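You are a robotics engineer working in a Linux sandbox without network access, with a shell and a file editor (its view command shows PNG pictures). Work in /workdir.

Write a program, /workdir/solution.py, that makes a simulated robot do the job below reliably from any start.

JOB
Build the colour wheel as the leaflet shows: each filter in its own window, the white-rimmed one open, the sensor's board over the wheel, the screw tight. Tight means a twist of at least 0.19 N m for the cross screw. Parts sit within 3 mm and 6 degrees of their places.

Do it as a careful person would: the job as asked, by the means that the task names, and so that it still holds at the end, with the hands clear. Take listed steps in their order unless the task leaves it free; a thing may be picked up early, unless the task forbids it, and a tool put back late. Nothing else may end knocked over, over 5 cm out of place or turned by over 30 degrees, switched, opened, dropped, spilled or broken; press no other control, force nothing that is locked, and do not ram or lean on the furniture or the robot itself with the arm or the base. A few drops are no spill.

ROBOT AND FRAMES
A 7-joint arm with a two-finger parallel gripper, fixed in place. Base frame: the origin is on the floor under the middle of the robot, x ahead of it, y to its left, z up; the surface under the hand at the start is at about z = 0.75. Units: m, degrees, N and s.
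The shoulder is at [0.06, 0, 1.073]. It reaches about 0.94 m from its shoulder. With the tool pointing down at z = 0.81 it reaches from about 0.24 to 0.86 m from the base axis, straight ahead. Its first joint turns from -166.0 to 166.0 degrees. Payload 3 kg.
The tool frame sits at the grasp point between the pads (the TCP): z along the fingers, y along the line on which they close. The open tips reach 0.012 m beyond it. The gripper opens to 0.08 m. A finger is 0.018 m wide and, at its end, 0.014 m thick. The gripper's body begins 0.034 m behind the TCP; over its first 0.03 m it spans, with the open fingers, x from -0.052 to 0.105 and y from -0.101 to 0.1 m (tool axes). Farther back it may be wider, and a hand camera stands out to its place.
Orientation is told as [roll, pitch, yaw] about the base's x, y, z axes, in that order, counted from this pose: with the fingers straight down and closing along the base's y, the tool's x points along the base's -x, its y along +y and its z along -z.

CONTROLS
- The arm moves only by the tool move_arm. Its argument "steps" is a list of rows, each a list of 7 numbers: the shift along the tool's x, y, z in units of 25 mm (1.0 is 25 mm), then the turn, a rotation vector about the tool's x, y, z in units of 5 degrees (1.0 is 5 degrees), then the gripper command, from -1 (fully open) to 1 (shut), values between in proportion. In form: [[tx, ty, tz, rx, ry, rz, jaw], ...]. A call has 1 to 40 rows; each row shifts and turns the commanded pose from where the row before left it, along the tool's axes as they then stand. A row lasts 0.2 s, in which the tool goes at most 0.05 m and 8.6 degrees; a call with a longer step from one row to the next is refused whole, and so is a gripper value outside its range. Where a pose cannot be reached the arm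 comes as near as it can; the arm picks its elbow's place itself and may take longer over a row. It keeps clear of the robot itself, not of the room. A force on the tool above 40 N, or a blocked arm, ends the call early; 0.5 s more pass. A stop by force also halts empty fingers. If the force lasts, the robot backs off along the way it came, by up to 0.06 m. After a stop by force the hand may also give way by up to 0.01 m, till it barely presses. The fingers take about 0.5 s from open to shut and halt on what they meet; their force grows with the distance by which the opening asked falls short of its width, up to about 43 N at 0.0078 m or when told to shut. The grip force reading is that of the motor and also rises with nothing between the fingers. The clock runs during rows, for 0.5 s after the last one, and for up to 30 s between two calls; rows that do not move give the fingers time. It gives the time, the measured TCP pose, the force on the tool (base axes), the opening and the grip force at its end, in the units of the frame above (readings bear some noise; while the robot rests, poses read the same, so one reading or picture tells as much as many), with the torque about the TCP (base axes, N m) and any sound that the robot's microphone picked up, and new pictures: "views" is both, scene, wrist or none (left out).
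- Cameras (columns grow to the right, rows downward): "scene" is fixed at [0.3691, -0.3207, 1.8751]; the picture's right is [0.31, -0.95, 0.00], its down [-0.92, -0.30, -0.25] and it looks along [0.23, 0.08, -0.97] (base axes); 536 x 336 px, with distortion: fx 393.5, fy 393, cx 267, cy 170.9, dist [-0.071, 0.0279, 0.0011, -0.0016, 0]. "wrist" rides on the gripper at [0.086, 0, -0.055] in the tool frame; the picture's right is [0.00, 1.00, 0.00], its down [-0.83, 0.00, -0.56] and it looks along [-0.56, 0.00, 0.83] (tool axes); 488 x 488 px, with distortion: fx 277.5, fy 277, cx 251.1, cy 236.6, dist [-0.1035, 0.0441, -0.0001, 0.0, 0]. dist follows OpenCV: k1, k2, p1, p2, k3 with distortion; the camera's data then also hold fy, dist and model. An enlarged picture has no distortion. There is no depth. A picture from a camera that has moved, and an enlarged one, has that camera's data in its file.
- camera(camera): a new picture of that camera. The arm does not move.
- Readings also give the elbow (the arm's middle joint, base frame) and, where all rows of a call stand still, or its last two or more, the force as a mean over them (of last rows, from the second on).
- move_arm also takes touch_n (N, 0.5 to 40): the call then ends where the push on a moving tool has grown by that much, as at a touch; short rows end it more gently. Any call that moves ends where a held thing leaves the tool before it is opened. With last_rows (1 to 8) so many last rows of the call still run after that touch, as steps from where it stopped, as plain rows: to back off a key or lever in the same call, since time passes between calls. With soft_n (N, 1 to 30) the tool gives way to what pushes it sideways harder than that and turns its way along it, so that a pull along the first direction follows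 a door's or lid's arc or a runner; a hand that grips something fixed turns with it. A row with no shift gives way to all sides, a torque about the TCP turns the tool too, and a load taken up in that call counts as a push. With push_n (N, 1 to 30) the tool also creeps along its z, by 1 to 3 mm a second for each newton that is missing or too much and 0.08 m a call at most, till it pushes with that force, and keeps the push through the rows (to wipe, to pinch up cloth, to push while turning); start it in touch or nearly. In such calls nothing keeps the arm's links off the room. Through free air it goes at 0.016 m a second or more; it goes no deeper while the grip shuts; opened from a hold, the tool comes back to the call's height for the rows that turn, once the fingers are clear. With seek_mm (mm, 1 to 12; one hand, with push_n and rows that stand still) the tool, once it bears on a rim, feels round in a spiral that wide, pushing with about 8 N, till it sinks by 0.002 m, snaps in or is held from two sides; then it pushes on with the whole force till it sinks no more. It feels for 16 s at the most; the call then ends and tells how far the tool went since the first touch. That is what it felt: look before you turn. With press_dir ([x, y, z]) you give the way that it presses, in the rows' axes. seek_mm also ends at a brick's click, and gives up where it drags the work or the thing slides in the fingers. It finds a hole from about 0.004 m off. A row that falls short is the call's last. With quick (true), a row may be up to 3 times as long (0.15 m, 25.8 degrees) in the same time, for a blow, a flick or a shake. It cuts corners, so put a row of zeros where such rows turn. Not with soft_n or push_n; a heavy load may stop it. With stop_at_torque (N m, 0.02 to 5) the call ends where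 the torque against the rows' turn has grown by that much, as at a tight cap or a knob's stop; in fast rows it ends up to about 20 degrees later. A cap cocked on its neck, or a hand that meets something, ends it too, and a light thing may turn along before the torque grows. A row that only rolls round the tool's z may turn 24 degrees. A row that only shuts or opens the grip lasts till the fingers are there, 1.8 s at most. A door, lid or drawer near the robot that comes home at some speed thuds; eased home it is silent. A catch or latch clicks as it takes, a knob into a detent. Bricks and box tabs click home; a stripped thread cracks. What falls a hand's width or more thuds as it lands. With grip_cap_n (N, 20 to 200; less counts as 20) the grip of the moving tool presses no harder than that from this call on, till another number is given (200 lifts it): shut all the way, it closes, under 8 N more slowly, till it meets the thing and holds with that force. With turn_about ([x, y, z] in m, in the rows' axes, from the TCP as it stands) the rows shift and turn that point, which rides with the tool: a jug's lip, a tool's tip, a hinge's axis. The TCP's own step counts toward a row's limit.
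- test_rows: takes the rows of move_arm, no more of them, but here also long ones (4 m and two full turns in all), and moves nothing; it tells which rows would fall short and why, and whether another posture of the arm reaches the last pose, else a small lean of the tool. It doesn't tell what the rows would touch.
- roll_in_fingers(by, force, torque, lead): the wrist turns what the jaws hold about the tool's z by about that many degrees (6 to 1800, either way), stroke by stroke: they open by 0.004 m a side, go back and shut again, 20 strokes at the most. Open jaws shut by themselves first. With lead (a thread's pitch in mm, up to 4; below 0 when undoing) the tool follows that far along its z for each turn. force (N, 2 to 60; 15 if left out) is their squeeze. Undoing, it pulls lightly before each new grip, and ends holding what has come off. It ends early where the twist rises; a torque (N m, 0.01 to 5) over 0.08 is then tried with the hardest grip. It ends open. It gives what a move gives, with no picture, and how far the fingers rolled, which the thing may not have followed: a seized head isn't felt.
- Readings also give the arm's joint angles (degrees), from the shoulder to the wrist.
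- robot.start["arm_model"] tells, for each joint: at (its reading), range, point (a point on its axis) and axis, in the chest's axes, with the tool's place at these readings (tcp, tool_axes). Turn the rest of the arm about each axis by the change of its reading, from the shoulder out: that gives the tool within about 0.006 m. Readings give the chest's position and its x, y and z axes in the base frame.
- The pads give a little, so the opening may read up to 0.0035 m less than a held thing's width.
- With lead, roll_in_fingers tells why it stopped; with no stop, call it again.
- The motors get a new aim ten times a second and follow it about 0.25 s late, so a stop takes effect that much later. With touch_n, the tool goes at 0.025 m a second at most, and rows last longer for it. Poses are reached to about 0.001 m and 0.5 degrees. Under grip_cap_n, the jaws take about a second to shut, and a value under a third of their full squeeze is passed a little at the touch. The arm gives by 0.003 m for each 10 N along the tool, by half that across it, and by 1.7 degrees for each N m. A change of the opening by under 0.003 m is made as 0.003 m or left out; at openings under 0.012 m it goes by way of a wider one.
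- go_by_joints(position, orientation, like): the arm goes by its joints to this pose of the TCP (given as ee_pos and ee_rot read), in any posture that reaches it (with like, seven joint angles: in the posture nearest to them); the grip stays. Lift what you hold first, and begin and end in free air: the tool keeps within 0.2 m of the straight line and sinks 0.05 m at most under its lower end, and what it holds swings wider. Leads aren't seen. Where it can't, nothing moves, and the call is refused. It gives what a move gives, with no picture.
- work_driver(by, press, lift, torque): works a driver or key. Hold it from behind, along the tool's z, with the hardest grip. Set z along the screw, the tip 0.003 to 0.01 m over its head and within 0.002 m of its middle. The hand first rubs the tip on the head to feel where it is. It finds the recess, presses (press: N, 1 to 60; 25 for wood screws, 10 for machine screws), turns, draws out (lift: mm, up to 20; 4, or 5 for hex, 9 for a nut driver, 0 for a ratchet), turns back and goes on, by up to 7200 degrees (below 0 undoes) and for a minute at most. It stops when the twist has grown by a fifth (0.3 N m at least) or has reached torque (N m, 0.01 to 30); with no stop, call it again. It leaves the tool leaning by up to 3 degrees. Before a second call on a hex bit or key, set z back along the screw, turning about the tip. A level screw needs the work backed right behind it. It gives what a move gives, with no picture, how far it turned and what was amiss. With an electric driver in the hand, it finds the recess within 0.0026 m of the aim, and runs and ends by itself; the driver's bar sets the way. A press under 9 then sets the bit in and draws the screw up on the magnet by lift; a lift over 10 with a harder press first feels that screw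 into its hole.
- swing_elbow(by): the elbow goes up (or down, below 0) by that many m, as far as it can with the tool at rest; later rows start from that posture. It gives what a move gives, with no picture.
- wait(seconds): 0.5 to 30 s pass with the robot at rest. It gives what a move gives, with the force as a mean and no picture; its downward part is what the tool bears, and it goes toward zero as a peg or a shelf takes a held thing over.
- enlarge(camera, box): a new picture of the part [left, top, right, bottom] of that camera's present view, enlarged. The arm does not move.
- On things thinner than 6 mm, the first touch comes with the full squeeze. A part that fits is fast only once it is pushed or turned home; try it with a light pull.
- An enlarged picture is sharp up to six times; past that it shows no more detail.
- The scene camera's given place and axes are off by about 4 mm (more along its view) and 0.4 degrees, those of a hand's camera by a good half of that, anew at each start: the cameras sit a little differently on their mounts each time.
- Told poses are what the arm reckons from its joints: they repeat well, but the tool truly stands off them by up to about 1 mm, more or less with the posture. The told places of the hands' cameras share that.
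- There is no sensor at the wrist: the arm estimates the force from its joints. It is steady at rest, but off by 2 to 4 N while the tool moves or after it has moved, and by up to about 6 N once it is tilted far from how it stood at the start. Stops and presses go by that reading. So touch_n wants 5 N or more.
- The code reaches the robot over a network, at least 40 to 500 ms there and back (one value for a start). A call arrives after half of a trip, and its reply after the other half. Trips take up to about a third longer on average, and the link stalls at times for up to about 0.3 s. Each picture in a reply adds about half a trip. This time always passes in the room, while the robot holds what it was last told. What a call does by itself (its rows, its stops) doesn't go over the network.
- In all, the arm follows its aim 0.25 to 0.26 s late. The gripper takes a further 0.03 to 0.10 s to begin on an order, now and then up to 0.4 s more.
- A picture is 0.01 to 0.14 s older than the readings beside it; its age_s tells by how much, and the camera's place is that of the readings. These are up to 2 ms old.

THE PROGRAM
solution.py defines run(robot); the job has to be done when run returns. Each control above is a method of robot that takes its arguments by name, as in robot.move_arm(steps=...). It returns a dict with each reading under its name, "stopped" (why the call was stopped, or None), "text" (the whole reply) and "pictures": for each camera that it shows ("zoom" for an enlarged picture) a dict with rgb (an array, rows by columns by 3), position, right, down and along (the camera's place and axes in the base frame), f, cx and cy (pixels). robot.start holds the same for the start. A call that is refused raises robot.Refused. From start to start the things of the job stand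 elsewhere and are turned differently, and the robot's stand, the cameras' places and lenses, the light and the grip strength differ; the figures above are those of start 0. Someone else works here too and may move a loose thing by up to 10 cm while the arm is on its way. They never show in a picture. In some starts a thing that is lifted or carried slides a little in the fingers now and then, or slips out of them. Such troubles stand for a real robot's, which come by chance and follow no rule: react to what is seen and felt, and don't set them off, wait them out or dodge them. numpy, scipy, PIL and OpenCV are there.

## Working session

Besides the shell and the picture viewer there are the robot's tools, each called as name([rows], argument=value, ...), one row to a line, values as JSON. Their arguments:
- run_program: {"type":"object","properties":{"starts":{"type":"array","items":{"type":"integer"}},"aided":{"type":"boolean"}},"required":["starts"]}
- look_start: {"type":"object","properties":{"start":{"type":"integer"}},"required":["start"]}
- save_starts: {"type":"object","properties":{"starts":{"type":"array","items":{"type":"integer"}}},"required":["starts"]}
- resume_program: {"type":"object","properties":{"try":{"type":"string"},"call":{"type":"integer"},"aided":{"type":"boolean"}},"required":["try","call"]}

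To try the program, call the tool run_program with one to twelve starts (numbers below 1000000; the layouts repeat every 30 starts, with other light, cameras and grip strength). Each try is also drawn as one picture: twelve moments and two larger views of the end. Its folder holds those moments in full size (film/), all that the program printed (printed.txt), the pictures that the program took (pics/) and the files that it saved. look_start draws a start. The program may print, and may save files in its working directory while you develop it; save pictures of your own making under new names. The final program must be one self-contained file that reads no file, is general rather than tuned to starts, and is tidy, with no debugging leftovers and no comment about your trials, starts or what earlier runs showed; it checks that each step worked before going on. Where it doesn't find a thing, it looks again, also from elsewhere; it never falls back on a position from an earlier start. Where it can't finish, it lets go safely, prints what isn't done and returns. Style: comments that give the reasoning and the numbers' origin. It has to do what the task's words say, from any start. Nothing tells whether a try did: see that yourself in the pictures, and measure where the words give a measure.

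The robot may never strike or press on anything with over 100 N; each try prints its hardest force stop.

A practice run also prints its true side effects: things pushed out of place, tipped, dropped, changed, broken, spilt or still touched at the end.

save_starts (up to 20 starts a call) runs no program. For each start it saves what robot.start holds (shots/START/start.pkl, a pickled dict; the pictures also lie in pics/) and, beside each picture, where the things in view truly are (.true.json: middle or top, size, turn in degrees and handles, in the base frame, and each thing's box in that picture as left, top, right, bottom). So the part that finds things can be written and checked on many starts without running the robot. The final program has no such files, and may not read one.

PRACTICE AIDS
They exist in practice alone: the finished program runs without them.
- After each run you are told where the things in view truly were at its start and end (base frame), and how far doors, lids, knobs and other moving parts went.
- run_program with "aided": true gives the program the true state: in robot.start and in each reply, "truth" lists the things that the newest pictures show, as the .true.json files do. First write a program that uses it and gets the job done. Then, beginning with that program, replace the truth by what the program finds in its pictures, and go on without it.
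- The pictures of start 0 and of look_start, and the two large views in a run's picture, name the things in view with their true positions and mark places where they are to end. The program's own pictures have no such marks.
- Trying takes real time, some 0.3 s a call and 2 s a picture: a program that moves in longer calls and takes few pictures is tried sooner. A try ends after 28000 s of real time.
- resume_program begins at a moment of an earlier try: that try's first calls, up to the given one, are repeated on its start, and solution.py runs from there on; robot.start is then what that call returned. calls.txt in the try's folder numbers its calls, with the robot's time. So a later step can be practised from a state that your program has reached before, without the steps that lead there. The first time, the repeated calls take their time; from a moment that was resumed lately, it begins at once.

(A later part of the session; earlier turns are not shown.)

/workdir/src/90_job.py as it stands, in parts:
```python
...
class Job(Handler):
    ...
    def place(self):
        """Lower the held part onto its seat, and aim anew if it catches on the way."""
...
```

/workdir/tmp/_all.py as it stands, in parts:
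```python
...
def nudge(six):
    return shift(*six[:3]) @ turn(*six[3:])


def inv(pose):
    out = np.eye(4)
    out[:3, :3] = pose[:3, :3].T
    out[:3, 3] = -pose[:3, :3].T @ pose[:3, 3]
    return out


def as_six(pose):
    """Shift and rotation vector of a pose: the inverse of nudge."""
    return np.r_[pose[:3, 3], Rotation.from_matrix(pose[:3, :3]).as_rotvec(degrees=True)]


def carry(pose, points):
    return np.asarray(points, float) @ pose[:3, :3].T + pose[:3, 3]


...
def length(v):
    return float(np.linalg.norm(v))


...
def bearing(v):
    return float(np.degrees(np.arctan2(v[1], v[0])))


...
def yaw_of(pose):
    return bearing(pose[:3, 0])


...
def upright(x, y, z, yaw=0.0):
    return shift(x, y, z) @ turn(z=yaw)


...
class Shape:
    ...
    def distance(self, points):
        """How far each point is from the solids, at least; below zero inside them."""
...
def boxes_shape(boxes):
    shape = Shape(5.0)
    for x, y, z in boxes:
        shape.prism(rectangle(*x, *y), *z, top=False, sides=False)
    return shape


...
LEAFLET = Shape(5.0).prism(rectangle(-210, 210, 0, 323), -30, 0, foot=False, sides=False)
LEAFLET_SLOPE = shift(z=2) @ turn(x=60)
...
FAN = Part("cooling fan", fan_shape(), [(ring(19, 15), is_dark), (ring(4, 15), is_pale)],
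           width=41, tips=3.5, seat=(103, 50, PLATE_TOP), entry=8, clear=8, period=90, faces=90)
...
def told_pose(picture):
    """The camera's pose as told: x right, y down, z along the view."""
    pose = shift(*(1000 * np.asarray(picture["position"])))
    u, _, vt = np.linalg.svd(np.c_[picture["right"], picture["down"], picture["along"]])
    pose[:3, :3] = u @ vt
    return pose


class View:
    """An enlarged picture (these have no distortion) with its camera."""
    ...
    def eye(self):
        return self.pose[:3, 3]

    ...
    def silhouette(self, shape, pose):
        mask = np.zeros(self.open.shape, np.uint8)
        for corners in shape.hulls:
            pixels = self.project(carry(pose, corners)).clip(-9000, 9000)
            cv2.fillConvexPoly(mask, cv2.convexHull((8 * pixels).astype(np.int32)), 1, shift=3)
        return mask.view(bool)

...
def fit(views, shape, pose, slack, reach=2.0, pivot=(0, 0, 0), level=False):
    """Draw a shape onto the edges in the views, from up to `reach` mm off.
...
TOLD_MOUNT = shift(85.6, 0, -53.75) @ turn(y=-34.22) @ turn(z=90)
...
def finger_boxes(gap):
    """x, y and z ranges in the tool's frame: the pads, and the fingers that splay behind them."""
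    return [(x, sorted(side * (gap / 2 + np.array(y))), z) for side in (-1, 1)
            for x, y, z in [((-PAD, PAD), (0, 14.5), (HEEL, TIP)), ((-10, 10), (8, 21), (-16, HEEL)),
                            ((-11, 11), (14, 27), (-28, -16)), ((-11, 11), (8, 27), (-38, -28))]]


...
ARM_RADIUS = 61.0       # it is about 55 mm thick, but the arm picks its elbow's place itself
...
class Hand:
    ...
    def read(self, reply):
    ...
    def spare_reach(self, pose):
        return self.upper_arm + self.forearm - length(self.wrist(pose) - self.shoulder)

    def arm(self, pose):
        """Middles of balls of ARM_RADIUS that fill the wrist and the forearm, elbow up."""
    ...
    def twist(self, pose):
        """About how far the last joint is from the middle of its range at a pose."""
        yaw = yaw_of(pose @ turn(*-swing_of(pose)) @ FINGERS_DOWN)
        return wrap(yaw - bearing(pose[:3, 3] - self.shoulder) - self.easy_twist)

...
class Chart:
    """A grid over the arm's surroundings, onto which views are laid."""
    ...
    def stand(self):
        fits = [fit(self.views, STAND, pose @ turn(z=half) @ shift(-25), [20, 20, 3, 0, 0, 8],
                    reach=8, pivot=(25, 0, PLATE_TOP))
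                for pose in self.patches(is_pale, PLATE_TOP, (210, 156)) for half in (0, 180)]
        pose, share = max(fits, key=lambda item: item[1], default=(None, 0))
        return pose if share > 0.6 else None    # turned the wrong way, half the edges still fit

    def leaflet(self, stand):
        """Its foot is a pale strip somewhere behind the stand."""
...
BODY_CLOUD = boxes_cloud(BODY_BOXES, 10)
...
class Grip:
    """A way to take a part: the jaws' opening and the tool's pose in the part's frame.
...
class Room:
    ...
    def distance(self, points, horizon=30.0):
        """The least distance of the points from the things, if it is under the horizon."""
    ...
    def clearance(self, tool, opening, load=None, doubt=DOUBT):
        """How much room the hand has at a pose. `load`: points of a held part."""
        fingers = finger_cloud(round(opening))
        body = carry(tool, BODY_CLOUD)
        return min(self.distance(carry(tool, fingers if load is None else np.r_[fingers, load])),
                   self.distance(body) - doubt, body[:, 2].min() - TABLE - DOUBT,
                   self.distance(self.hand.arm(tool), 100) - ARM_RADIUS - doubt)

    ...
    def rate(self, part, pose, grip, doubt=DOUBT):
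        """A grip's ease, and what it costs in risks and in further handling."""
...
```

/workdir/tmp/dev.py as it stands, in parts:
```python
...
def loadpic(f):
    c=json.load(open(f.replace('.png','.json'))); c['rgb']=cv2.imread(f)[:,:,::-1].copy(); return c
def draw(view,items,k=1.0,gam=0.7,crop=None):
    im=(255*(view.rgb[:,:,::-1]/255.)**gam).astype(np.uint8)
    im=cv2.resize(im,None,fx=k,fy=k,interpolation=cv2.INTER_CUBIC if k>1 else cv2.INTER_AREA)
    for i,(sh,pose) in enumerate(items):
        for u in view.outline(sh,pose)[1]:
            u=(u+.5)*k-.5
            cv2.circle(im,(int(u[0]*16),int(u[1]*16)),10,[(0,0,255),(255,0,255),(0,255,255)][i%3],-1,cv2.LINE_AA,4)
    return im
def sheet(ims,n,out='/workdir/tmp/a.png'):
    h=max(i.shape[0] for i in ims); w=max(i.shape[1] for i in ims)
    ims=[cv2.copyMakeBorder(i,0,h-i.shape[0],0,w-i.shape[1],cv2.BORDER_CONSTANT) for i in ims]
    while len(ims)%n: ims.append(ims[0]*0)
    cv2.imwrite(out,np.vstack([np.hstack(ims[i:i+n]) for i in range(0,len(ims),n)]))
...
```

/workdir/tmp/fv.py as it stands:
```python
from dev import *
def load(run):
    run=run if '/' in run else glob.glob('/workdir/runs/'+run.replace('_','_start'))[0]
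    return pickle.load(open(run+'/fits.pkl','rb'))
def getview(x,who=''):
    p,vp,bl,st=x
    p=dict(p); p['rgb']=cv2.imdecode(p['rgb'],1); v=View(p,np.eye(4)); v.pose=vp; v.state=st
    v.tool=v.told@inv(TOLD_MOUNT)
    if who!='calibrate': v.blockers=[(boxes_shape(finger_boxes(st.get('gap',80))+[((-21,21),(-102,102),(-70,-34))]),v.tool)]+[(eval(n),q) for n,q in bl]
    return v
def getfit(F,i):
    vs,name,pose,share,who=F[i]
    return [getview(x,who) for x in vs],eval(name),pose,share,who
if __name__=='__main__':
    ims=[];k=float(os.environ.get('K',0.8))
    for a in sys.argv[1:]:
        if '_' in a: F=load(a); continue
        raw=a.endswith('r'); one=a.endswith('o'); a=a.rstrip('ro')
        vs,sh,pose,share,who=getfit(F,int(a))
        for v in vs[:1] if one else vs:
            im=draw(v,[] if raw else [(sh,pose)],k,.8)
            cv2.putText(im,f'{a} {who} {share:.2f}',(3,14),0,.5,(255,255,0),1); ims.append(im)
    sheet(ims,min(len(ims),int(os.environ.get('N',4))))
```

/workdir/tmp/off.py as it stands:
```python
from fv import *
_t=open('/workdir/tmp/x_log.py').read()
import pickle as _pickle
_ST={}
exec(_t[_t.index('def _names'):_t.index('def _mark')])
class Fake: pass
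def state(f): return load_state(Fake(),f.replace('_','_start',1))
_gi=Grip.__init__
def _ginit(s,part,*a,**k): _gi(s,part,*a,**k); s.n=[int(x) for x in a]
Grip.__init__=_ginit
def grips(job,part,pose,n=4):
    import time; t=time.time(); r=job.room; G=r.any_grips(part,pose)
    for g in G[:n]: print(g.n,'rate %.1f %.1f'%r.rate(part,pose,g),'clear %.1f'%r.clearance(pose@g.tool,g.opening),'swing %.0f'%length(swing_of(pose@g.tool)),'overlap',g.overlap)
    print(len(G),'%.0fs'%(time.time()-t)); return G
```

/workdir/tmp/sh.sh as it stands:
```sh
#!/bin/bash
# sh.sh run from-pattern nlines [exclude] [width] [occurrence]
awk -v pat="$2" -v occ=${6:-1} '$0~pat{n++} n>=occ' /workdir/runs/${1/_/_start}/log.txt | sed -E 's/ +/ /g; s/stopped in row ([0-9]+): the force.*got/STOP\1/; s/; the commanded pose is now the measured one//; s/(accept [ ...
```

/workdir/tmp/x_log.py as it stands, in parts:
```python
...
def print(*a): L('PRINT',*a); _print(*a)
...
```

run_program(starts=[63,82,86,89,60,81,65,62])

```text
start 63: the program ran to its end; ended at 1319 s after 635 calls; force stops 0; side effects: none; picture: runs/040_start63/film.png
truly, at the start (base frame, m): shaft spacer middle [0.781, 0.267, 0.756], turned -105.0 degrees; wheel disc middle [0.545, 0.506, 0.757], turned 72.0 degrees; red filter middle [0.496, 0.241, 0.758], turned -89.0 degrees; orange filter middle [0.479, 0.086, 0.758], turned -148.0 degrees; yellow filter middle [0.605, 0.017, 0.758], turned 90.0 degrees; green filter middle [0.815, 0.164, 0.758], turned -171.0 degrees; teal filter middle [0.668, 0.077, 0.758], turned -67.0 degrees; blue filter middle [0.683, -0.1, 0.758], turned -115.0 degrees; purple filter middle [0.53, 0.009, 0.758], turned 105.0 degrees; pink filter middle [0.609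, 0.09, 0.758], turned 8.0 degrees; retaining disc middle [0.831, 0.385, 0.756], turned -129.0 degrees; home sensor middle [0.762, 0.485, 0.764], turned 165.0 degrees; cooling fan middle [0.498, 0.687, 0.757], turned 138.0 degrees; cross screw middle [0.681, -0.026, 0.759], turned 143.0 degrees; cross screwdriver middle [0.792, -0.079, 0.851], turned -91.0 degrees
truly, at the end (base frame, m): wheel disc middle [0.675, 0.3, 0.814], turned -89.0 degrees; red filter middle [0.637, 0.267, 0.813], turned -17.0 degrees; orange filter middle [0.667, 0.25, 0.813], turned -157.0 degrees; yellow filter middle [0.701, 0.257, 0.813], turned 110.0 degrees; green filter middle [0.722, 0.284, 0.813], turned -110.0 degrees; teal filter middle [0.721, 0.318, 0.813], turned 175.0 degrees; blue filter middle [0.698, 0.344, 0.813], turned -124.0 degrees; purple filter middle [0.665, 0.349, 0.813], turned 127.0 degrees; pink filter middle [0.635, 0.331, 0.813], turned 40.0 degrees; retaining disc middle [0.675, 0.3, 0.827], turned -146.0 degrees; home sensor middle [0.667, 0.22, 0.809], turned -90.0 degrees; cooling fan middle [0.725, 0.197, 0.803], turned -180.0 degrees; cross screw middle [0.675, 0.3, 0.828], turned -6.0 degrees; screw holder middle [0.745, 0.09, 0.758], turned -90.0 degrees; leaflet middle [1.008, 0.367, 0.883], turned -92.0 degrees; cross screwdriver middle [0.794, -0.08, 0.851], turned -76.0 degrees
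retaining disc: the hand did not get where it was to go
cooling fan: it catches 8 mm above its seat
Not done: the cross screw is not on its seat.

start 82: the program ran to its end; ended at 1412 s after 633 calls; force stops 0; side effects: none; picture: runs/040_start82/film.png
truly, at the start (base frame, m): shaft spacer middle [0.75, -0.264, 0.756], turned -117.0 degrees; wheel disc middle [0.598, -0.036, 0.757], turned 85.0 degrees; red filter middle [0.483, -0.315, 0.758], turned -17.0 degrees; orange filter middle [0.553, -0.589, 0.758], turned 47.0 degrees; yellow filter middle [0.471, -0.483, 0.758], turned 83.0 degrees; green filter middle [0.491, -0.192, 0.758], turned 130.0 degrees; teal filter middle [0.525, -0.416, 0.758], turned 127.0 degrees; blue filter middle [0.529, -0.48, 0.758], turned 52.0 degrees; purple filter middle [0.797, -0.478, 0.758], turned -40.0 degrees; pink filter middle [0.605, -0.516, 0.758], turned 133.0 degrees; retaining disc middle [0.78, -0.12, 0.756], turned -9.0 degrees; home sensor middle [0.761, 0.089, 0.764], turned -13.0 degrees; cooling fan middle [0.632, 0.092, 0.757], turned 33.0 degrees; cross screw middle [0.81, -0.307, 0.759], turned 159.0 degrees
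truly, at the end (base frame, m): wheel disc middle [0.625, -0.25, 0.814], turned -90.0 degrees; red filter middle [0.587, -0.282, 0.813], turned -79.0 degrees; orange filter middle [0.616, -0.299, 0.813], turned 75.0 degrees; yellow filter middle [0.65, -0.294, 0.813], turned 101.0 degrees; green filter middle [0.671, -0.267, 0.813], turned 150.0 degrees; teal filter middle [0.672, -0.233, 0.813], turned 16.0 degrees; blue filter middle [0.65, -0.206, 0.813], turned -138.0 degrees; purple filter middle [0.616, -0.201, 0.813], turned -31.0 degrees; pink filter middle [0.587, -0.217, 0.813], turned 22.0 degrees; retaining disc middle [0.625, -0.25, 0.827], turned -31.0 degrees; home sensor middle [0.617, -0.33, 0.809], turned -90.0 degrees; cooling fan middle [0.675, -0.353, 0.803], turned 0.0 degrees; cross screw middle [0.625, -0.25, 0.828], turned -16.0 degrees; screw holder middle [0.691, -0.46, 0.758], turned -91.0 degrees; cross screwdriver middle [0.742, -0.609, 0.851], turned -100.0 degrees; leaflet middle [0.999, -0.3, 0.883], turned -96.0 degrees
purple filter: it is no longer where it was
Not done: the green filter is not on its seat; the yellow filter is not on its seat; the purple filter is not on its seat; the blue filter is not on its seat; the teal filter is not on its seat; the screw is not tight.

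start 86: the program ran to its end; ended at 1396 s after 728 calls; force stops 0; side effects: none; picture: runs/040_start86/film.png
truly, at the start (base frame, m): shaft spacer middle [0.454, 0.491, 0.756], turned -103.0 degrees; wheel disc middle [0.328, 0.57, 0.757], turned 66.0 degrees; red filter middle [0.641, 0.46, 0.758], turned 76.0 degrees; orange filter middle [0.772, -0.08, 0.758], turned -36.0 degrees; yellow filter middle [0.906, 0.125, 0.758], turned -75.0 degrees; green filter middle [0.54, 0.225, 0.758], turned 85.0 degrees; teal filter middle [0.476, 0.171, 0.758], turned -76.0 degrees; blue filter middle [0.649, 0.071, 0.758], turned 92.0 degrees; purple filter middle [0.825, 0.075, 0.758], turned -45.0 degrees; pink filter middle [0.731, 0.444, 0.758], turned -4.0 degrees; retaining disc middle [0.623, 0.568, 0.756], turned -123.0 degrees; home sensor middle [0.425, 0.195, 0.764], turned 81.0 degrees; cooling fan middle [0.365, 0.731, 0.757], turned 9.0 degrees; cross screw middle [0.948, 0.043, 0.759], turned -138.0 degrees
truly, at the end (base frame, m): wheel disc middle [0.584, 0.371, 0.814], turned -46.0 degrees; red filter middle [0.579, 0.321, 0.813], turned 89.0 degrees; orange filter middle [0.612, 0.33, 0.813], turned -43.0 degrees; yellow filter middle [0.632, 0.357, 0.813], turned -29.0 degrees; green filter middle [0.629, 0.391, 0.813], turned 81.0 degrees; teal filter middle [0.606, 0.416, 0.813], turned -41.0 degrees; blue filter middle [0.572, 0.419, 0.813], turned 116.0 degrees; purple filter middle [0.543, 0.4, 0.813], turned -16.0 degrees; pink filter middle [0.534, 0.368, 0.813], turned 20.0 degrees; retaining disc middle [0.584, 0.371, 0.827], turned -78.0 degrees; home sensor middle [0.634, 0.309, 0.809], turned -45.0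 degrees; cooling fan middle [0.692, 0.334, 0.803], turned -45.0 degrees; cross screw middle [0.583, 0.371, 0.828], turned -172.0 degrees; leaflet middle [0.819, 0.61, 0.883], turned -47.0 degrees; screw holder middle [0.778, 0.27, 0.758], turned -44.0 degrees; cross screwdriver middle [0.947, 0.236, 0.851], turned -30.0 degrees
green filter: it is no longer where it was
purple filter: stopped in row 8: the held thing left the tool; the commanded pose is now the measured one
cross screw: the hand cannot get at it
cross screw: the hand cannot get at it
cross screw: stopped in row 18: the held thing left the tool; the commanded pose is now the measured one
The colour wheel is built.

start 89: the program ran to its end; ended at 1181 s after 545 calls; force stops 0; side effects: none; picture: runs/040_start89/film.png
truly, at the start (base frame, m): shaft spacer middle [0.444, 0.308, 0.756], turned -42.0 degrees; wheel disc middle [0.325, 0.418, 0.757], turned -86.0 degrees; red filter middle [0.573, 0.56, 0.758], turned -7.0 degrees; orange filter middle [0.511, 0.156, 0.758], turned 54.0 degrees; yellow filter middle [0.728, 0.408, 0.758], turned 76.0 degrees; green filter middle [0.786, 0.13, 0.758], turned 84.0 degrees; teal filter middle [0.711, 0.267, 0.758], turned -151.0 degrees; blue filter middle [0.748, 0.17, 0.758], turned 175.0 degrees; purple filter middle [0.62, -0.032, 0.758], turned 156.0 degrees; pink filter middle [0.651, 0.554, 0.758], turned -5.0 degrees; retaining disc middle [0.361, 0.682, 0.756], turned -167.0 degrees; home sensor middle [0.47, 0.559, 0.764], turned 117.0 degrees; cooling fan middle [0.519, 0.61, 0.757], turned -108.0 degrees; cross screw middle [0.553, 0.098, 0.759], turned 119.0 degrees
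truly, at the end (base frame, m): wheel disc middle [0.548, 0.407, 0.814], turned -45.0 degrees; red filter middle [0.543, 0.356, 0.813], turned -113.0 degrees; orange filter middle [0.576, 0.365, 0.813], turned 75.0 degrees; yellow filter middle [0.596, 0.393, 0.813], turned 110.0 degrees; green filter middle [0.593, 0.428, 0.813], turned -72.0 degrees; teal filter middle [0.569, 0.452, 0.813], turned -58.0 degrees; blue filter middle [0.535, 0.455, 0.813], turned 130.0 degrees; purple filter middle [0.507, 0.435, 0.813], turned -159.0 degrees; pink filter middle [0.498, 0.403, 0.813], turned -14.0 degrees; retaining disc middle [0.548, 0.407, 0.827], turned 161.0 degrees; home sensor middle [0.599, 0.345, 0.809], turned -45.0 degrees; cooling fan middle [0.656, 0.369, 0.803], turned -135.0 degrees; cross screw middle [0.548, 0.407, 0.828], turned -143.0 degrees; cross screwdriver middle [0.811, 0.228, 0.851], turned -40.0 degrees; screw holder middle [0.746, 0.308, 0.758], turned -45.0 degrees; leaflet middle [0.844, 0.6, 0.883], turned -40.0 degrees
The colour wheel is built.

start 60: the program ran to its end; ended at 1519 s after 701 calls; force stops 0; side effects: none; picture: runs/040_start60/film.png
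truly, at the start (base frame, m): shaft spacer middle [0.739, -0.058, 0.756], turned -115.0 degrees; wheel disc middle [0.522, 0.006, 0.757], turned -112.0 degrees; red filter middle [0.381, -0.499, 0.758], turned 90.0 degrees; orange filter middle [0.507, -0.37, 0.758], turned 102.0 degrees; yellow filter middle [0.489, -0.427, 0.758], turned 168.0 degrees; green filter middle [0.61, -0.618, 0.758], turned 48.0 degrees; teal filter middle [0.41, -0.389, 0.758], turned 165.0 degrees; blue filter middle [0.768, -0.432, 0.758], turned -92.0 degrees; purple filter middle [0.774, -0.165, 0.758], turned 78.0 degrees; pink filter middle [0.718, -0.536, 0.758], turned 72.0 degrees; retaining disc middle [0.682, 0.2, 0.756], turned 83.0 degrees; home sensor middle [0.819, -0.027, 0.764], turned -92.0 degrees; cooling fan middle [0.778, 0.093, 0.757], turned 92.0 degrees; cross screw middle [0.478, -0.207, 0.759], turned 81.0 degrees
truly, at the end (base frame, m): wheel disc middle [0.625, -0.2, 0.814], turned -90.0 degrees; red filter middle [0.587, -0.233, 0.813], turned -121.0 degrees; orange filter middle [0.617, -0.249, 0.813], turned 111.0 degrees; yellow filter middle [0.65, -0.244, 0.813], turned 167.0 degrees; green filter middle [0.672, -0.218, 0.813], turned -2.0 degrees; teal filter middle [0.672, -0.184, 0.813], turned 115.0 degrees; blue filter middle [0.65, -0.157, 0.813], turned 88.0 degrees; purple filter middle [0.617, -0.151, 0.813], turned 98.0 degrees; pink filter middle [0.587, -0.168, 0.813], turned 142.0 degrees; retaining disc middle [0.625, -0.2, 0.827], turned 53.0 degrees; home sensor middle [0.617, -0.28, 0.809], turned -90.0 degrees; cooling fan middle [0.675, -0.303, 0.803], turned 0.0 degrees; cross screw middle [0.625, -0.2, 0.828], turned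 -101.0 degrees; screw holder middle [0.688, -0.41, 0.758], turned -91.0 degrees; leaflet middle [0.952, -0.159, 0.883], turned -91.0 degrees; cross screwdriver middle [0.807, -0.542, 0.851], turned -31.0 degrees
The colour wheel is built.

start 81: the program ran to its end; ended at 1805 s after 804 calls; force stops 0; side effects: none; picture: runs/040_start81/film.png
truly, at the start (base frame, m): shaft spacer middle [0.533, 0.57, 0.756], turned 69.0 degrees; wheel disc middle [0.332, 0.359, 0.757], turned 26.0 degrees; red filter middle [0.608, -0.016, 0.758], turned 49.0 degrees; orange filter middle [0.627, 0.532, 0.758], turned 176.0 degrees; yellow filter middle [0.712, 0.059, 0.758], turned -94.0 degrees; green filter middle [0.473, 0.241, 0.758], turned -111.0 degrees; teal filter middle [0.739, 0.22, 0.758], turned 172.0 degrees; blue filter middle [0.781, 0.175, 0.758], turned 138.0 degrees; purple filter middle [0.607, 0.215, 0.758], turned -166.0 degrees; pink filter middle [0.468, 0.319, 0.758], turned 100.0 degrees; retaining disc middle [0.444, 0.615, 0.756], turned 69.0 degrees; home sensor middle [0.308, 0.513, 0.764], turned 85.0 degrees; cooling fan middle [0.467, 0.759, 0.757], turned 153.0 degrees; cross screw middle [0.804, 0.126, 0.759], turned -62.0 degrees
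truly, at the end (base frame, m): wheel disc middle [0.548, 0.406, 0.814], turned -43.0 degrees; red filter middle [0.545, 0.356, 0.813], turned 67.0 degrees; orange filter middle [0.579, 0.367, 0.813], turned -20.0 degrees; yellow filter middle [0.597, 0.395, 0.813], turned -57.0 degrees; green filter middle [0.592, 0.429, 0.813], turned -105.0 degrees; teal filter middle [0.568, 0.452, 0.813], turned 32.0 degrees; blue filter middle [0.534, 0.454, 0.813], turned 136.0 degrees; purple filter middle [0.506, 0.433, 0.813], turned -148.0 degrees; pink filter middle [0.498, 0.399, 0.813], turned 137.0 degrees; retaining disc middle [0.548, 0.406, 0.827], turned 55.0 degrees; home sensor middle [0.308, 0.513, 0.764], turned 85.0 degrees; cooling fan middle [0.467, 0.759, 0.757], turned 153.0 degrees; cross screw middle [0.548, 0.407, 0.828], turned 37.0 degrees; leaflet middle [0.762, 0.639, 0.883], turned -34.0 degrees; screw holder middle [0.741, 0.301, 0.758], turned -43.0 degrees; cross screwdriver middle [0.931, 0.283, 0.851], turned 21.0 degrees
teal filter: stopped in row 6: the held thing left the tool; the commanded pose is now the measured one
screwdriver: the hand met something in its way
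screwdriver: the hand met something in its way
cooling fan: the hand cannot get at it
cooling fan: the hand cannot get at it
cooling fan: the hand cannot get at it
cooling fan: the hand cannot get at it
cooling fan: the hand cannot get at it
cooling fan: the hand cannot get at it
Stopped: gave up on the cooling fan
Not done: the cooling fan is not on its seat; the home sensor is not on its seat; the wheel is not turned straight.

start 65: the program ran to its end; ended at 1162 s after 584 calls; force stops 0; side effects: none; picture: runs/040_start65/film.png
truly, at the start (base frame, m): shaft spacer middle [0.835, -0.059, 0.756], turned 79.0 degrees; wheel disc middle [0.466, -0.078, 0.757], turned -72.0 degrees; red filter middle [0.739, -0.537, 0.758], turned 139.0 degrees; orange filter middle [0.567, -0.328, 0.758], turned -84.0 degrees; yellow filter middle [0.644, -0.329, 0.758], turned 137.0 degrees; green filter middle [0.849, -0.168, 0.758], turned 22.0 degrees; teal filter middle [0.62, -0.579, 0.758], turned -142.0 degrees; blue filter middle [0.891, -0.224, 0.758], turned 143.0 degrees; purple filter middle [0.563, -0.243, 0.758], turned -107.0 degrees; pink filter middle [0.425, -0.489, 0.758], turned -169.0 degrees; retaining disc middle [0.822, 0.155, 0.756], turned 152.0 degrees; home sensor middle [0.654, 0.181, 0.764], turned -98.0 degrees; cooling fan middle [0.773, 0.293, 0.757], turned -5.0 degrees; cross screw middle [0.512, -0.533, 0.759], turned 76.0 degrees; cross screwdriver middle [0.694, -0.432, 0.851], turned -94.0 degrees; tool block middle [0.694, -0.433, 0.785], turned -94.0 degrees
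truly, at the end (base frame, m): wheel disc middle [0.675, -0.1, 0.814], turned -90.0 degrees; red filter middle [0.636, -0.132, 0.813], turned -137.0 degrees; orange filter middle [0.666, -0.15, 0.813], turned -66.0 degrees; yellow filter middle [0.7, -0.144, 0.813], turned -42.0 degrees; green filter middle [0.721, -0.118, 0.813], turned 22.0 degrees; teal filter middle [0.722, -0.083, 0.813], turned 138.0 degrees; blue filter middle [0.7, -0.058, 0.813], turned 128.0 degrees; purple filter middle [0.667, -0.051, 0.813], turned -137.0 degrees; pink filter middle [0.637, -0.068, 0.813], turned -120.0 degrees; retaining disc middle [0.675, -0.1, 0.827], turned 132.0 degrees; home sensor middle [0.667, -0.18, 0.809], turned -90.0 degrees; cooling fan middle [0.725, -0.203, 0.802], turned -90.0 degrees; cross screw middle [0.675, -0.1, 0.828], turned -26.0 degrees; screw holder middle [0.745, -0.31, 0.758], turned -90.0 degrees; cross screwdriver middle [0.695, -0.431, 0.851], turned -100.0 degrees; leaflet middle [1.049, -0.188, 0.883], turned -90.0 degrees
blue filter: stopped in row 10: the held thing left the tool; the commanded pose is now the measured one
Not done: the cross screw is not on its seat.

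start 62: the program ran to its end; ended at 1078 s after 527 calls; force stops 0; side effects: none; picture: runs/040_start62/film.png
truly, at the start (base frame, m): shaft spacer middle [0.495, -0.138, 0.756], turned 111.0 degrees; wheel disc middle [0.565, 0.07, 0.757], turned -25.0 degrees; red filter middle [0.575, -0.407, 0.758], turned -36.0 degrees; orange filter middle [0.812, -0.257, 0.758], turned -45.0 degrees; yellow filter middle [0.757, -0.319, 0.758], turned 136.0 degrees; green filter middle [0.756, -0.254, 0.758], turned 9.0 degrees; teal filter middle [0.608, -0.353, 0.758], turned -170.0 degrees; blue filter middle [0.488, -0.267, 0.758], turned -39.0 degrees; purple filter middle [0.526, -0.497, 0.758], turned 20.0 degrees; pink filter middle [0.814, -0.073, 0.758], turned 119.0 degrees; retaining disc middle [0.751, 0.068, 0.756], turned 6.0 degrees; home sensor middle [0.682, 0.204, 0.764], turned 72.0 degrees; cooling fan middle [0.762, 0.275, 0.757], turned -38.0 degrees; cross screw middle [0.809, -0.177, 0.759], turned -172.0 degrees
truly, at the end (base frame, m): wheel disc middle [0.625, -0.15, 0.814], turned -90.0 degrees; red filter middle [0.586, -0.182, 0.813], turned -46.0 degrees; orange filter middle [0.616, -0.199, 0.813], turned 75.0 degrees; yellow filter middle [0.649, -0.194, 0.813], turned 155.0 degrees; green filter middle [0.672, -0.168, 0.813], turned -120.0 degrees; teal filter middle [0.672, -0.134, 0.813], turned 69.0 degrees; blue filter middle [0.651, -0.107, 0.813], turned 100.0 degrees; purple filter middle [0.617, -0.101, 0.813], turned -172.0 degrees; pink filter middle [0.587, -0.117, 0.813], turned 96.0 degrees; retaining disc middle [0.625, -0.15, 0.827], turned -17.0 degrees; home sensor middle [0.617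, -0.23, 0.809], turned -90.0 degrees; cooling fan middle [0.675, -0.253, 0.803], turned -90.0 degrees; cross screw middle [0.625, -0.15, 0.828], turned -128.0 degrees; cross screwdriver middle [0.682, -0.477, 0.851], turned -104.0 degrees; screw holder middle [0.695, -0.36, 0.758], turned -90.0 degrees; leaflet middle [0.981, -0.195, 0.883], turned -97.0 degrees
red filter: it is no longer where it was
The colour wheel is built.
```

```bash
cd /workdir; tmp/sh.sh 040_81 ">>> install cooling" 22 "fit#|move" 200; echo; grep -h "survey ->" runs/040_start81/log.txt | cut -c1-700
```

```text
1525.8 c694 >>> install cooling fan
1530.8 c697 recognise cooling fan (465.4 758.6 750.0) -> [465.73 759.91 750.00 0.00 0.00 63.11]
1530.8 c697 find cooling fan None -> [465.73 759.91 750.00 0.00 0.00 63.11]
1530.8 c697 accept cooling fan  -> False off [-409.92 143.23 -45.02 0.06 0.25 108.03]
1530.8 c697 choose_grip -> None
1530.8 c697 choose_grip -> None
1530.8 c697 PRINT cooling fan: the hand cannot get at it
1530.8 c697 >>> free_hand
1540.0 c698 >>> install cooling fan
1584.1 c719 recognise cooling fan (465.0 756.4 750.0) -> [465.66 759.26 750.00 0.00 0.00 63.12]
1584.1 c719 find cooling fan None -> [465.66 759.26 750.00 0.00 0.00 63.12]
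1584.1 c719 accept cooling fan  -> False off [-409.51 142.72 -45.02 0.06 0.25 108.04]
1584.1 c719 choose_grip -> None
1584.1 c720 test 'row 2, 3, 4, 5, 6 (row 2: the arm is stretched; short by 0.02 m and 8.0 degrees; another posture of would fall short: row 2, 3, 4, 5, 6 (row 2: the arm is stretched; short by 0.02 m 
1584.1 c720 choose_grip -> None
1584.1 c720 PRINT cooling fan: the hand cannot get at it
1584.1 c720 >>> free_hand
1591.6 c721 >>> install cooling fan
1631.5 c738 recognise cooling fan (465.2 756.6 750.0) -> [465.80 759.41 750.00 0.00 0.00 63.13]
1631.5 c738 find cooling fan None -> [465.80 759.41 750.00 0.00 0.00 63.13]
1631.5 c738 accept cooling fan  -> False off [-409.51 142.93 -45.02 0.06 0.25 108.05]
1631.5 c738 choose_grip -> None

  27.6 c17 survey -> None [547.77 405.36 750.15 0.00 0.00 -45.07] [653.04 596.40 751.82 59.17 -18.47 -30.94] [931.22 280.99 750.00 0.00 0.00 -18.58] [1124.22 339.49 750.00 0.00 0.00 -50.24] [746.72 307.49 750.00 0.00 0.00 135.00] [931.22 280.99 756.00 0.00 0.00 -18.58] blob(606 215 d32) blob(330 355 d131) blob(739 218 d35) blob(469 318 d34) blob(608 -17 d34) blob(533 569 d28) blob(472 240 d32) blob(781 173 d34) blob(310 513 d30) blob(712 56 d35) blob(359 389 d73) blob(628 531 d36) blob(445 609 d74) blob(806 123 d11) blob(480 250 d11) blob(341 421 d29) blob(352 348 d96) blob(466 758 d46)
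```

```bash
cd /workdir && grep -h "c720 *test" runs/040_start81/log.txt | cut -c1-400; grep -h "move" runs/040_start81/log.txt | grep " c71[78] " | cut -c1-200; cat > /tmp/t.py <<'EOF'
import sys; sys.path.insert(0,'/workdir/tmp')
from off import *
job=state('040_81/state_694.pkl'); r=job.room; h=job.hand
pose=upright(465.7,759.6,750,63.1)
print([(b.place.round(),round(b.size)) for b in r.blobs if length(b.place-pose[:3,3])<200])
print([ (k is LEAFLET,as_six(v)) for k,v in r.fixtures.items() if k is LEAFLET], h.shoulder, bearing(pose[:3,3]-h.shoulder))
G=grips(job,FAN,pose)
for yaw in (0,90,180,270):
  for lean in (-48,-40,-30,28):
    g=Grip(FAN,yaw,lean); t=pose@g.tool
    print(yaw,lean,'spare %.0f twist %.0f clear %.0f'%(h.spare_reach(t),h.twist(t),r.clearance(t,g.opening)),end=' | ')
  print()
EOF
python3 /tmp/t.py
```

```text
1584.1 c720     test 'row 2, 3, 4, 5, 6 (row 2: the arm is stretched; short by 0.02 m and 8.0 degrees; another posture of would fall short: row 2, 3, 4, 5, 6 (row 2: the arm is stretched; short by 0.02 m and 8.0 degrees; another posture of the arm reaches the last pose)
1584.1 c717     move 22  (541.1 509.2 1074.2) (-0.3 15.0 46.7) F (0.5 -1.7 0.0) gap 79.8  J 42 45 10 49 -7 101 3
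[(array([465., 758., 750.]), 47)]
[(True, array([653.04, 596.4 , 751.82,  59.17, -18.47, -30.94]))] [  59.9   -0.1 1073. ] 61.89072956928435
0 6s
0 -48 spare -245 twist -44 clear -24 | 0 -40 spare -214 twist -44 clear -28 | 0 -30 spare -175 twist -44 clear -19 | 0 28 spare 15 twist -44 clear -15 | 
90 -48 spare -81 twist 46 clear 0 | 90 -40 spare -74 twist 46 clear 0 | 90 -30 spare -68 twist 46 clear -1 | 90 28 spare -71 twist 46 clear -22 | 
180 -48 spare 32 twist 136 clear -11 | 180 -40 spare 30 twist 136 clear -11 | 180 -30 spare 18 twist 136 clear -14 | 180 28 spare -167 twist 136 clear -19 | 
270 -48 spare -87 twist -134 clear -45 | 270 -40 spare -80 twist -134 clear -35 | 270 -30 spare -72 twist -134 clear -24 | 270 28 spare -67 twist -134 clear 0 | 
```

View /workdir/runs/040_start81/film.png

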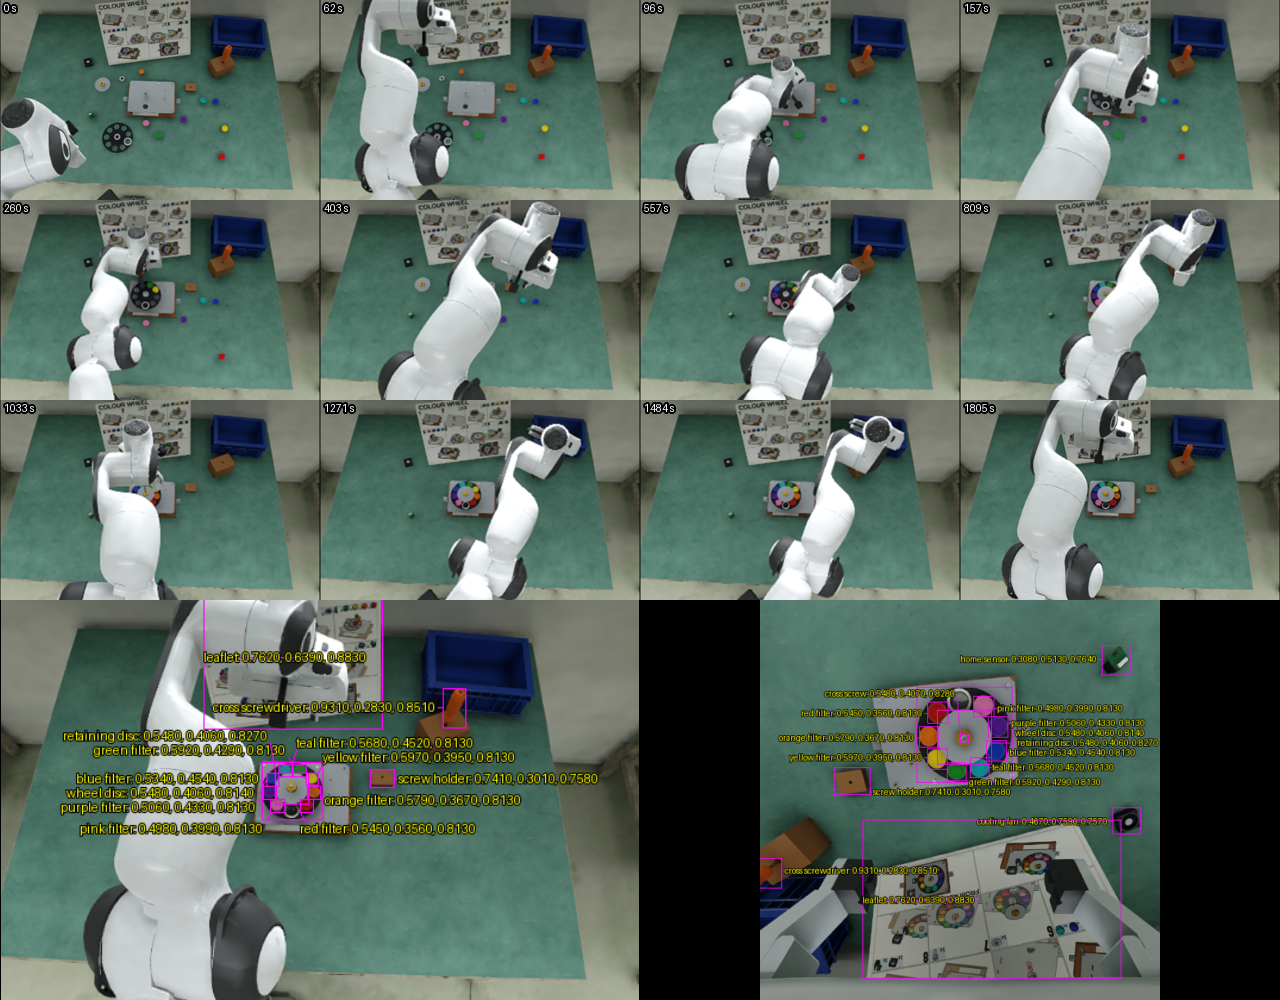

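```bash
cd /workdir && cat > /tmp/t.py <<'EOF'
import sys; sys.path.insert(0,'/workdir/tmp')
from off import *
job=state('040_81/state_694.pkl'); r=job.room; h=job.hand
pose=upright(465.7,759.6,750,63.1)
for yaw in (180,170,160,-10,-20):
  for lean in ((-46,-38,-30) if yaw>90 else (28,)):
    g=Grip(FAN,yaw,lean,8); t=pose@g.tool; body=carry(t,BODY_CLOUD)
    print(yaw,lean,'spare %.0f twist %.0f body %.0f table %.0f arm %.0f'%(h.spare_reach(t),h.twist(t),r.distance(body),body[:,2].min()-750,r.distance(h.arm(t),100)-ARM_RADIUS),'rate %.1f %.1f'%r.rate(FAN,pose,g), 'leaf %.0f'%(LEAFLET.distance(carry(inv(r.fixtures[LEAFLET]),h.arm(t))).min()-ARM_RADIUS))
EOF
python3 /tmp/t.py; grep -h -A3 "c719 find" runs/040_start81/log.txt | tail -1 | cut -c1-50;  grep -h "test " runs/040_start81/log.txt | tail -5 | sed 's/.*would fall/ /' | cut -c1-200
```

```text
180 -46 spare 24 twist 136 body -7 table 11 arm 38 rate -50.5 11.7 leaf 72
180 -38 spare 20 twist 136 body -12 table 21 arm 35 rate -53.4 10.3 leaf 64
180 -30 spare 10 twist 136 body -14 table 31 arm 39 rate -62.5 9.0 leaf 54
170 -46 spare 24 twist 126 body 3 table 11 arm 38 rate -46.3 13.7 leaf 72
170 -38 spare 20 twist 126 body 2 table 21 arm 20 rate -46.6 12.3 leaf 65
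170 -30 spare 10 twist 126 body -3 table 31 arm 39 rate -47.2 11.0 leaf 54
160 -46 spare 23 twist 116 body 3 table 11 arm 19 rate -40.4 15.7 leaf 70
160 -38 spare 18 twist 116 body 6 table 21 arm 19 rate -43.3 14.3 leaf 63
160 -30 spare 7 twist 116 body 2 table 31 arm 39 rate -49.7 13.0 leaf 53
-10 28 spare 22 twist -54 body 9 table 11 arm 39 rate -38.0 10.7 leaf 65
-20 28 spare 19 twist -64 body 12 table 11 arm 39 rate -36.0 12.7 leaf 64
1584.1 c720     test 'row 2, 3, 4, 5, 6 (row 2: th
  short: row 2, 3, 4, 5, 6 (row 2: the arm is stretched; short by 0.02 m and 8.0 degrees; another posture of the arm reaches the last pose)
  short: row 2, 3, 4, 5, 6 (row 2: the arm is stretched; short by 0.014 m and 6.0 degrees; another posture of the arm reaches the last pose)
  short: row 2, 3, 4, 5, 6 (row 2: the arm is stretched; short by 0.02 m and 8.0 degrees; another posture of the arm reaches the last pose)
  short: row 2, 3, 4, 5, 6 (row 2: the arm is stretched; short by 0.027 m and 12.0 degrees; another posture of the arm reaches the last pose)
  short: row 2, 3, 4, 5, 6 (row 2: the arm is stretched; short by 0.02 m and 9.0 degrees; another posture of the arm reaches the last pose)
```

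```bash
cd /workdir && sed -i 's/^pose=upright(465.7,759.6,750,63.1)/&; r.forget(FAN,pose); grips(job,FAN,pose,10); print(len(r.blobs),[(b.place.round(),round(b.size)) for b in r.blobs])/' /tmp/t.py && sed -i "s/'leaf.*/g.overlap,g.opening)/" /tmp/t.py && python3 /tmp/t.py
```

```text
[-25, 32, 14, 6, 12, 0] rate 0.2 23.7 clear 0.5 swing 34 overlap 3.0
[-25, 32, 12, 6, 12, -1] rate 1.4 26.7 clear 2.0 swing 34 overlap 3.25
2 6s
4 [(array([306., 518., 750.]), 28), (array([306., 514., 750.]), 28), (array([306., 514., 750.]), 28), (array([869., 280., 750.]), 9)]
180 -46 spare 24 twist 136 body -7 table 11 arm 39 rate -50.5 11.7 10.5 51.00000000000001
180 -38 spare 20 twist 136 body -12 table 21 arm 35 rate -53.4 10.3 10.0 51.00000000000001
180 -30 spare 10 twist 136 body -14 table 31 arm 39 rate -62.5 9.0 9.0 51.00000000000001
170 -46 spare 24 twist 126 body 6 table 11 arm 39 rate -46.3 13.7 10.5 56.80210044717695
170 -38 spare 20 twist 126 body 2 table 21 arm 20 rate -46.6 12.3 10.0 56.80210044717695
170 -30 spare 10 twist 126 body -3 table 31 arm 39 rate -47.2 11.0 9.0 56.80210044717695
160 -46 spare 23 twist 116 body 11 table 11 arm 19 rate -40.4 15.7 10.5 61.18214275527199
160 -38 spare 18 twist 116 body 7 table 21 arm 19 rate -43.3 14.3 10.0 61.18214275527199
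160 -30 spare 7 twist 116 body 2 table 31 arm 39 rate -49.7 13.0 9.0 61.18214275527199
-10 28 spare 22 twist -54 body 9 table 11 arm 39 rate -38.0 10.7 9.0 56.80210044717695
-20 28 spare 19 twist -64 body 14 table 11 arm 39 rate -36.0 12.7 9.0 61.18214275527199
```

```bash
cd /workdir && grep -h "c697 *fit" runs/040_start81/log.txt | cut -c1-80; ls runs/040_start81/pics | wc -l; ls runs/040_start81/pics | tail -3; sed -n '695,698p' runs/040_start81/calls.txt | cut -c1-150
```

```text
1530.8 c697   fit#164 recognise FAN.shape 0.98 [465.77 760.00 749.84 0.00 0.00 6
514
865_zoom.png
867_zoom.json
867_zoom.png
695 1530.8 s move_arm
696 1531.1 s enlarge
697 1531.8 s enlarge
698 1540.0 s move_arm
```

```bash
cd /workdir && ls runs/040_start81/pics | grep png | awk -F_ '$1>735 && $1<765' | tr '\n' ' '; cd tmp; cat > /tmp/t2.py <<'EOF'
import sys; sys.path.insert(0,'/workdir/tmp')
from off import *
job=state('040_81/state_694.pkl'); r=job.room; h=job.hand
ims=[]
c=[]
for f in sorted(glob.glob('/workdir/runs/040_start81/pics/*zoom.json')):
    p=json.load(open(f)); e=1000*np.array(p['position'])
    pose=told_pose(p); l=carry(inv(pose),[480,740,760]); u=p['f']*l[:2]/l[2]+[p['cx'],p['cy']]
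    if l[2]>0 and (u>60).all() and (u<430).all(): c.append((p['f']/l[2],f,u,e))
c.sort(key=lambda x:-x[0]); seen=[]
for s,f,u,e in c:
    if s>4 or any(length(e-o)<120 for o in seen): continue
    seen.append(e); v=View(loadpic(f.replace('json','png')),h.correction); k=2.2/s
    im=draw(v,[(LEAFLET,r.fixtures[LEAFLET])],k); x,y=(u*k).astype(int); im=im[max(0,y-200):y+200,max(0,x-200):x+200]; ims.append(im)
    if len(ims)==3: break
sheet(ims,3)
EOF
python3 /tmp/t2.py
```

```text
742_zoom.png 743_zoom.png 749_zoom.png 751_zoom.png 753_zoom.png 755_zoom.png 757_zoom.png 758_zoom.png 761_zoom.png 763_zoom.png 
```

View /workdir/tmp/a.png

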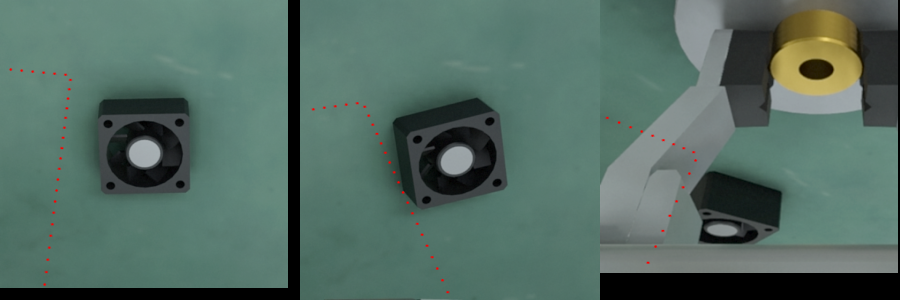

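```bash
cd /workdir && cat tmp/t_fix.py | head -40; python3 - <<'EOF'
import pickle
L=pickle.load(open('/workdir/tmp/lay.pkl','rb')); print(type(L), len(L)); k=list(L)[0] if isinstance(L,dict) else 0; print(str(L[k])[:300])
EOF
ls shots | tr '\n' ' '
```

```text
from dev import *
import time
def views_of(run):
    L,T,sc=pickle.load(open(run+'/survey.pkl','rb')); vs=[]
    for c,p,g in L[:-1]:
        v=View(c,np.eye(4)); own=boxes_shape(finger_boxes(g)+[((-21,21),(-102,102),(-70,-34))]); t=v.pose@inv(TOLD_MOUNT)
        v.blockers=[(own,t)]; v.open&=~ndimage.binary_dilation(v.silhouette(own,t),iterations=14); vs.append(v)
    return vs,T
if __name__=='__main__':
  ims=[]
  for run in sorted(glob.glob('../runs/009_*')):
    vs,T=views_of(run); t=time.time(); ch=Chart(vs)
    S=ch.stand(); tb=ch.table(); lf=ch.leaflet(S); bl=ch.solid(TOOL_BLOCK,is_wood,(105,70,70)); bn=ch.solid(BIN,FILTER_TESTS["blue"],(300,200,150)); ho=ch.patches(is_wood,10,(52,40))[0]
    print(time.time()-t,bl[:2,3]-1000*np.array(T['cross screwdriver']['centre'][:2]),as_six(inv(S)@lf))
    items=[(STAND,S),(LEAFLET,lf),(TOOL_BLOCK,bl),(HOLDER,ho),(BIN,bn),(FOOT,S)]
    B=sum([find_blobs(v,tb,items) for v in vs],[])
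    tp={p.name:1000*np.array(T[p.name]['centre'][:2]) for p in PARTS}
    for p in PARTS:
        own=[round(float(b.unlike(p)),1) for b in B if length(b.place[:2]-tp[p.name])<15]; oth=min(b.unlike(p) for b in B if length(b.place[:2]-tp[p.name])>15+p.radius)
        print(p.name[:6],own,round(oth,1),end='; ')
    print('\n false',[(b.place[:2].round(),round(b.size)) for b in B if min(length(b.place[:2]-tp[p.name])-p.radius for p in PARTS)>10])
    ims+=[draw(vs[i],items,1,.8)[200:] for i in np.argsort([length(v.eye-bn[:3,3]) for v in vs])[:1]]
  sheet(ims,3)
<class 'dict'> 30
(array([[-2.38550418e-03,  9.99997155e-01,  0.00000000e+00,
         6.23291256e+02],
       [-9.99997155e-01, -2.38550418e-03,  0.00000000e+00,
        -2.07886382e+02],
       [ 0.00000000e+00,  0.00000000e+00,  1.00000000e+00,
         7.50418665e+02],
       [ 0.00000000e+00,  0.00000000e+00,  0
0 1 10 11 12 13 14 15 16 17 18 19 2 20 21 22 23 24 25 26 27 28 29 3 4 5 6 7 8 9 
```

```bash
cd /workdir/tmp && cat > t_leaf.py <<'EOF'
from dev import *
def survey_views(run):
    fs=sorted(glob.glob(run+'/pics/*zoom.png'))[1:]; vs=[]
    for f in fs:
        c=loadpic(f)
        if c['f']>400 or abs(c['position'][2]-1.15)>.03: break
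        v=View(c,np.eye(4)); own=boxes_shape(finger_boxes(80)+[((-21,21),(-102,102),(-70,-34))]); t=v.pose@inv(TOLD_MOUNT)
        v.blockers=[(own,t)]; v.open&=~ndimage.binary_dilation(v.silhouette(own,t),iterations=14); vs.append(v)
    return vs
def runs():
    d={}
    for r in sorted(glob.glob('/workdir/runs/*_start*')):
        if os.path.exists(r+'/log.txt') and ' survey ->' in open(r+'/log.txt').read(9000) and len(survey_views(r))>=6: d[int(r.split('start')[1])]=r
    return d
if __name__=='__main__':
  D={}
  for n,run in runs().items():
    vs=survey_views(run); ch=Chart(vs); S=ch.stand(); lf=ch.leaflet(S); D[n]=(run,S)
    o=inv(S)@lf@inv(LEAFLET_SLOPE)
    print(n,n%30,'mid',carry(lf,[0,161,0])[:2].round(),'yaw %.0f'%yaw_of(lf),'rel',o[:3,3].round(),'share %.2f'%fit(vs,LEAFLET,lf,[1,1,1,.2,.2,.2],3)[1])
  pickle.dump(D,open('surv.pkl','wb'))
EOF
python3 t_leaf.py
```

```text
1 1 mid [ 566. -745.] yaw -134 rel [ 25. 223.   0.] share 0.86
7 7 mid [ 953. -132.] yaw -92 rel [-22. 249.  -4.] share 0.95
0 0 mid [ 933. -159.] yaw -91 rel [-42. 231.  -0.] share 0.98
3 3 mid [988. 365.] yaw -93 rel [-72. 232.  -4.] share 0.96
14 14 mid [1064.  -89.] yaw -90 rel [-11. 261.  -5.] share 0.97
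26 26 mid [807. 595.] yaw -46 rel [ -4. 235.   3.] share 0.83
33 3 mid [985. 364.] yaw -93 rel [-71. 231.  -5.] share 0.85
35 5 mid [1030. -187.] yaw -90 rel [ 88. 275.   1.] share 1.00
37 7 mid [ 956. -131.] yaw -92 rel [-21. 252.   0.] share 0.95
39 9 mid [685. 741.] yaw -43 rel [-41. 256.  -5.] share 0.97
42 12 mid [ 925. -214.] yaw -86 rel [ 72. 223.   3.] share 1.00
52 22 mid [ 977. -299.] yaw -93 rel [ 40. 269.  -2.] share 0.80
12 12 mid [ 925. -217.] yaw -87 rel [ 72. 222.   3.] share 0.94
29 29 mid [833. 581.] yaw -40 rel [ 81. 248.  -6.] share 0.95
9 9 mid [678. 745.] yaw -43 rel [-37. 257.  -8.] share 0.70
21 21 mid [751. 616.] yaw -33 rel [  7. 217.   7.] share 0.81
22 22 mid [ 979. -298.] yaw -97 rel [ 39. 273.  -3.] share 0.96
5 5 mid [1027. -187.] yaw -91 rel [ 87. 274.  -6.] share 0.91
60 0 mid [ 932. -159.] yaw -91 rel [-43. 225.  -4.] share 0.93
62 2 mid [ 963. -196.] yaw -96 rel [ 34. 257.   2.] share 0.77
63 3 mid [988. 366.] yaw -92 rel [-71. 232.  -3.] share 0.98
65 5 mid [1030. -190.] yaw -90 rel [ 88. 277.  -1.] share 0.84
81 21 mid [753. 622.] yaw -35 rel [  5. 222.   2.] share 0.90
82 22 mid [ 974. -297.] yaw -95 rel [ 38. 276.  -9.] share 0.83
86 26 mid [804. 595.] yaw -47 rel [ -5. 235.  -3.] share 0.91
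89 29 mid [828. 584.] yaw -39 rel [ 81. 248.  -7.] share 0.88
```

```bash
cd /workdir/tmp && cat > /tmp/t2.py <<'EOF'
import sys; sys.path.insert(0,'/workdir/tmp')
from t_leaf import *
vs=survey_views('/workdir/runs/040_start81'); lf=nudge([653.04,596.40,751.82,59.17,-18.47,-30.94])
o=np.argsort([length(v.eye[:2]-[753,622]) for v in vs])[:3]
sheet([draw(vs[i],[(LEAFLET,lf)],.8) for i in o],3)
EOF
python3 /tmp/t2.py
```

```text
(no output)
```

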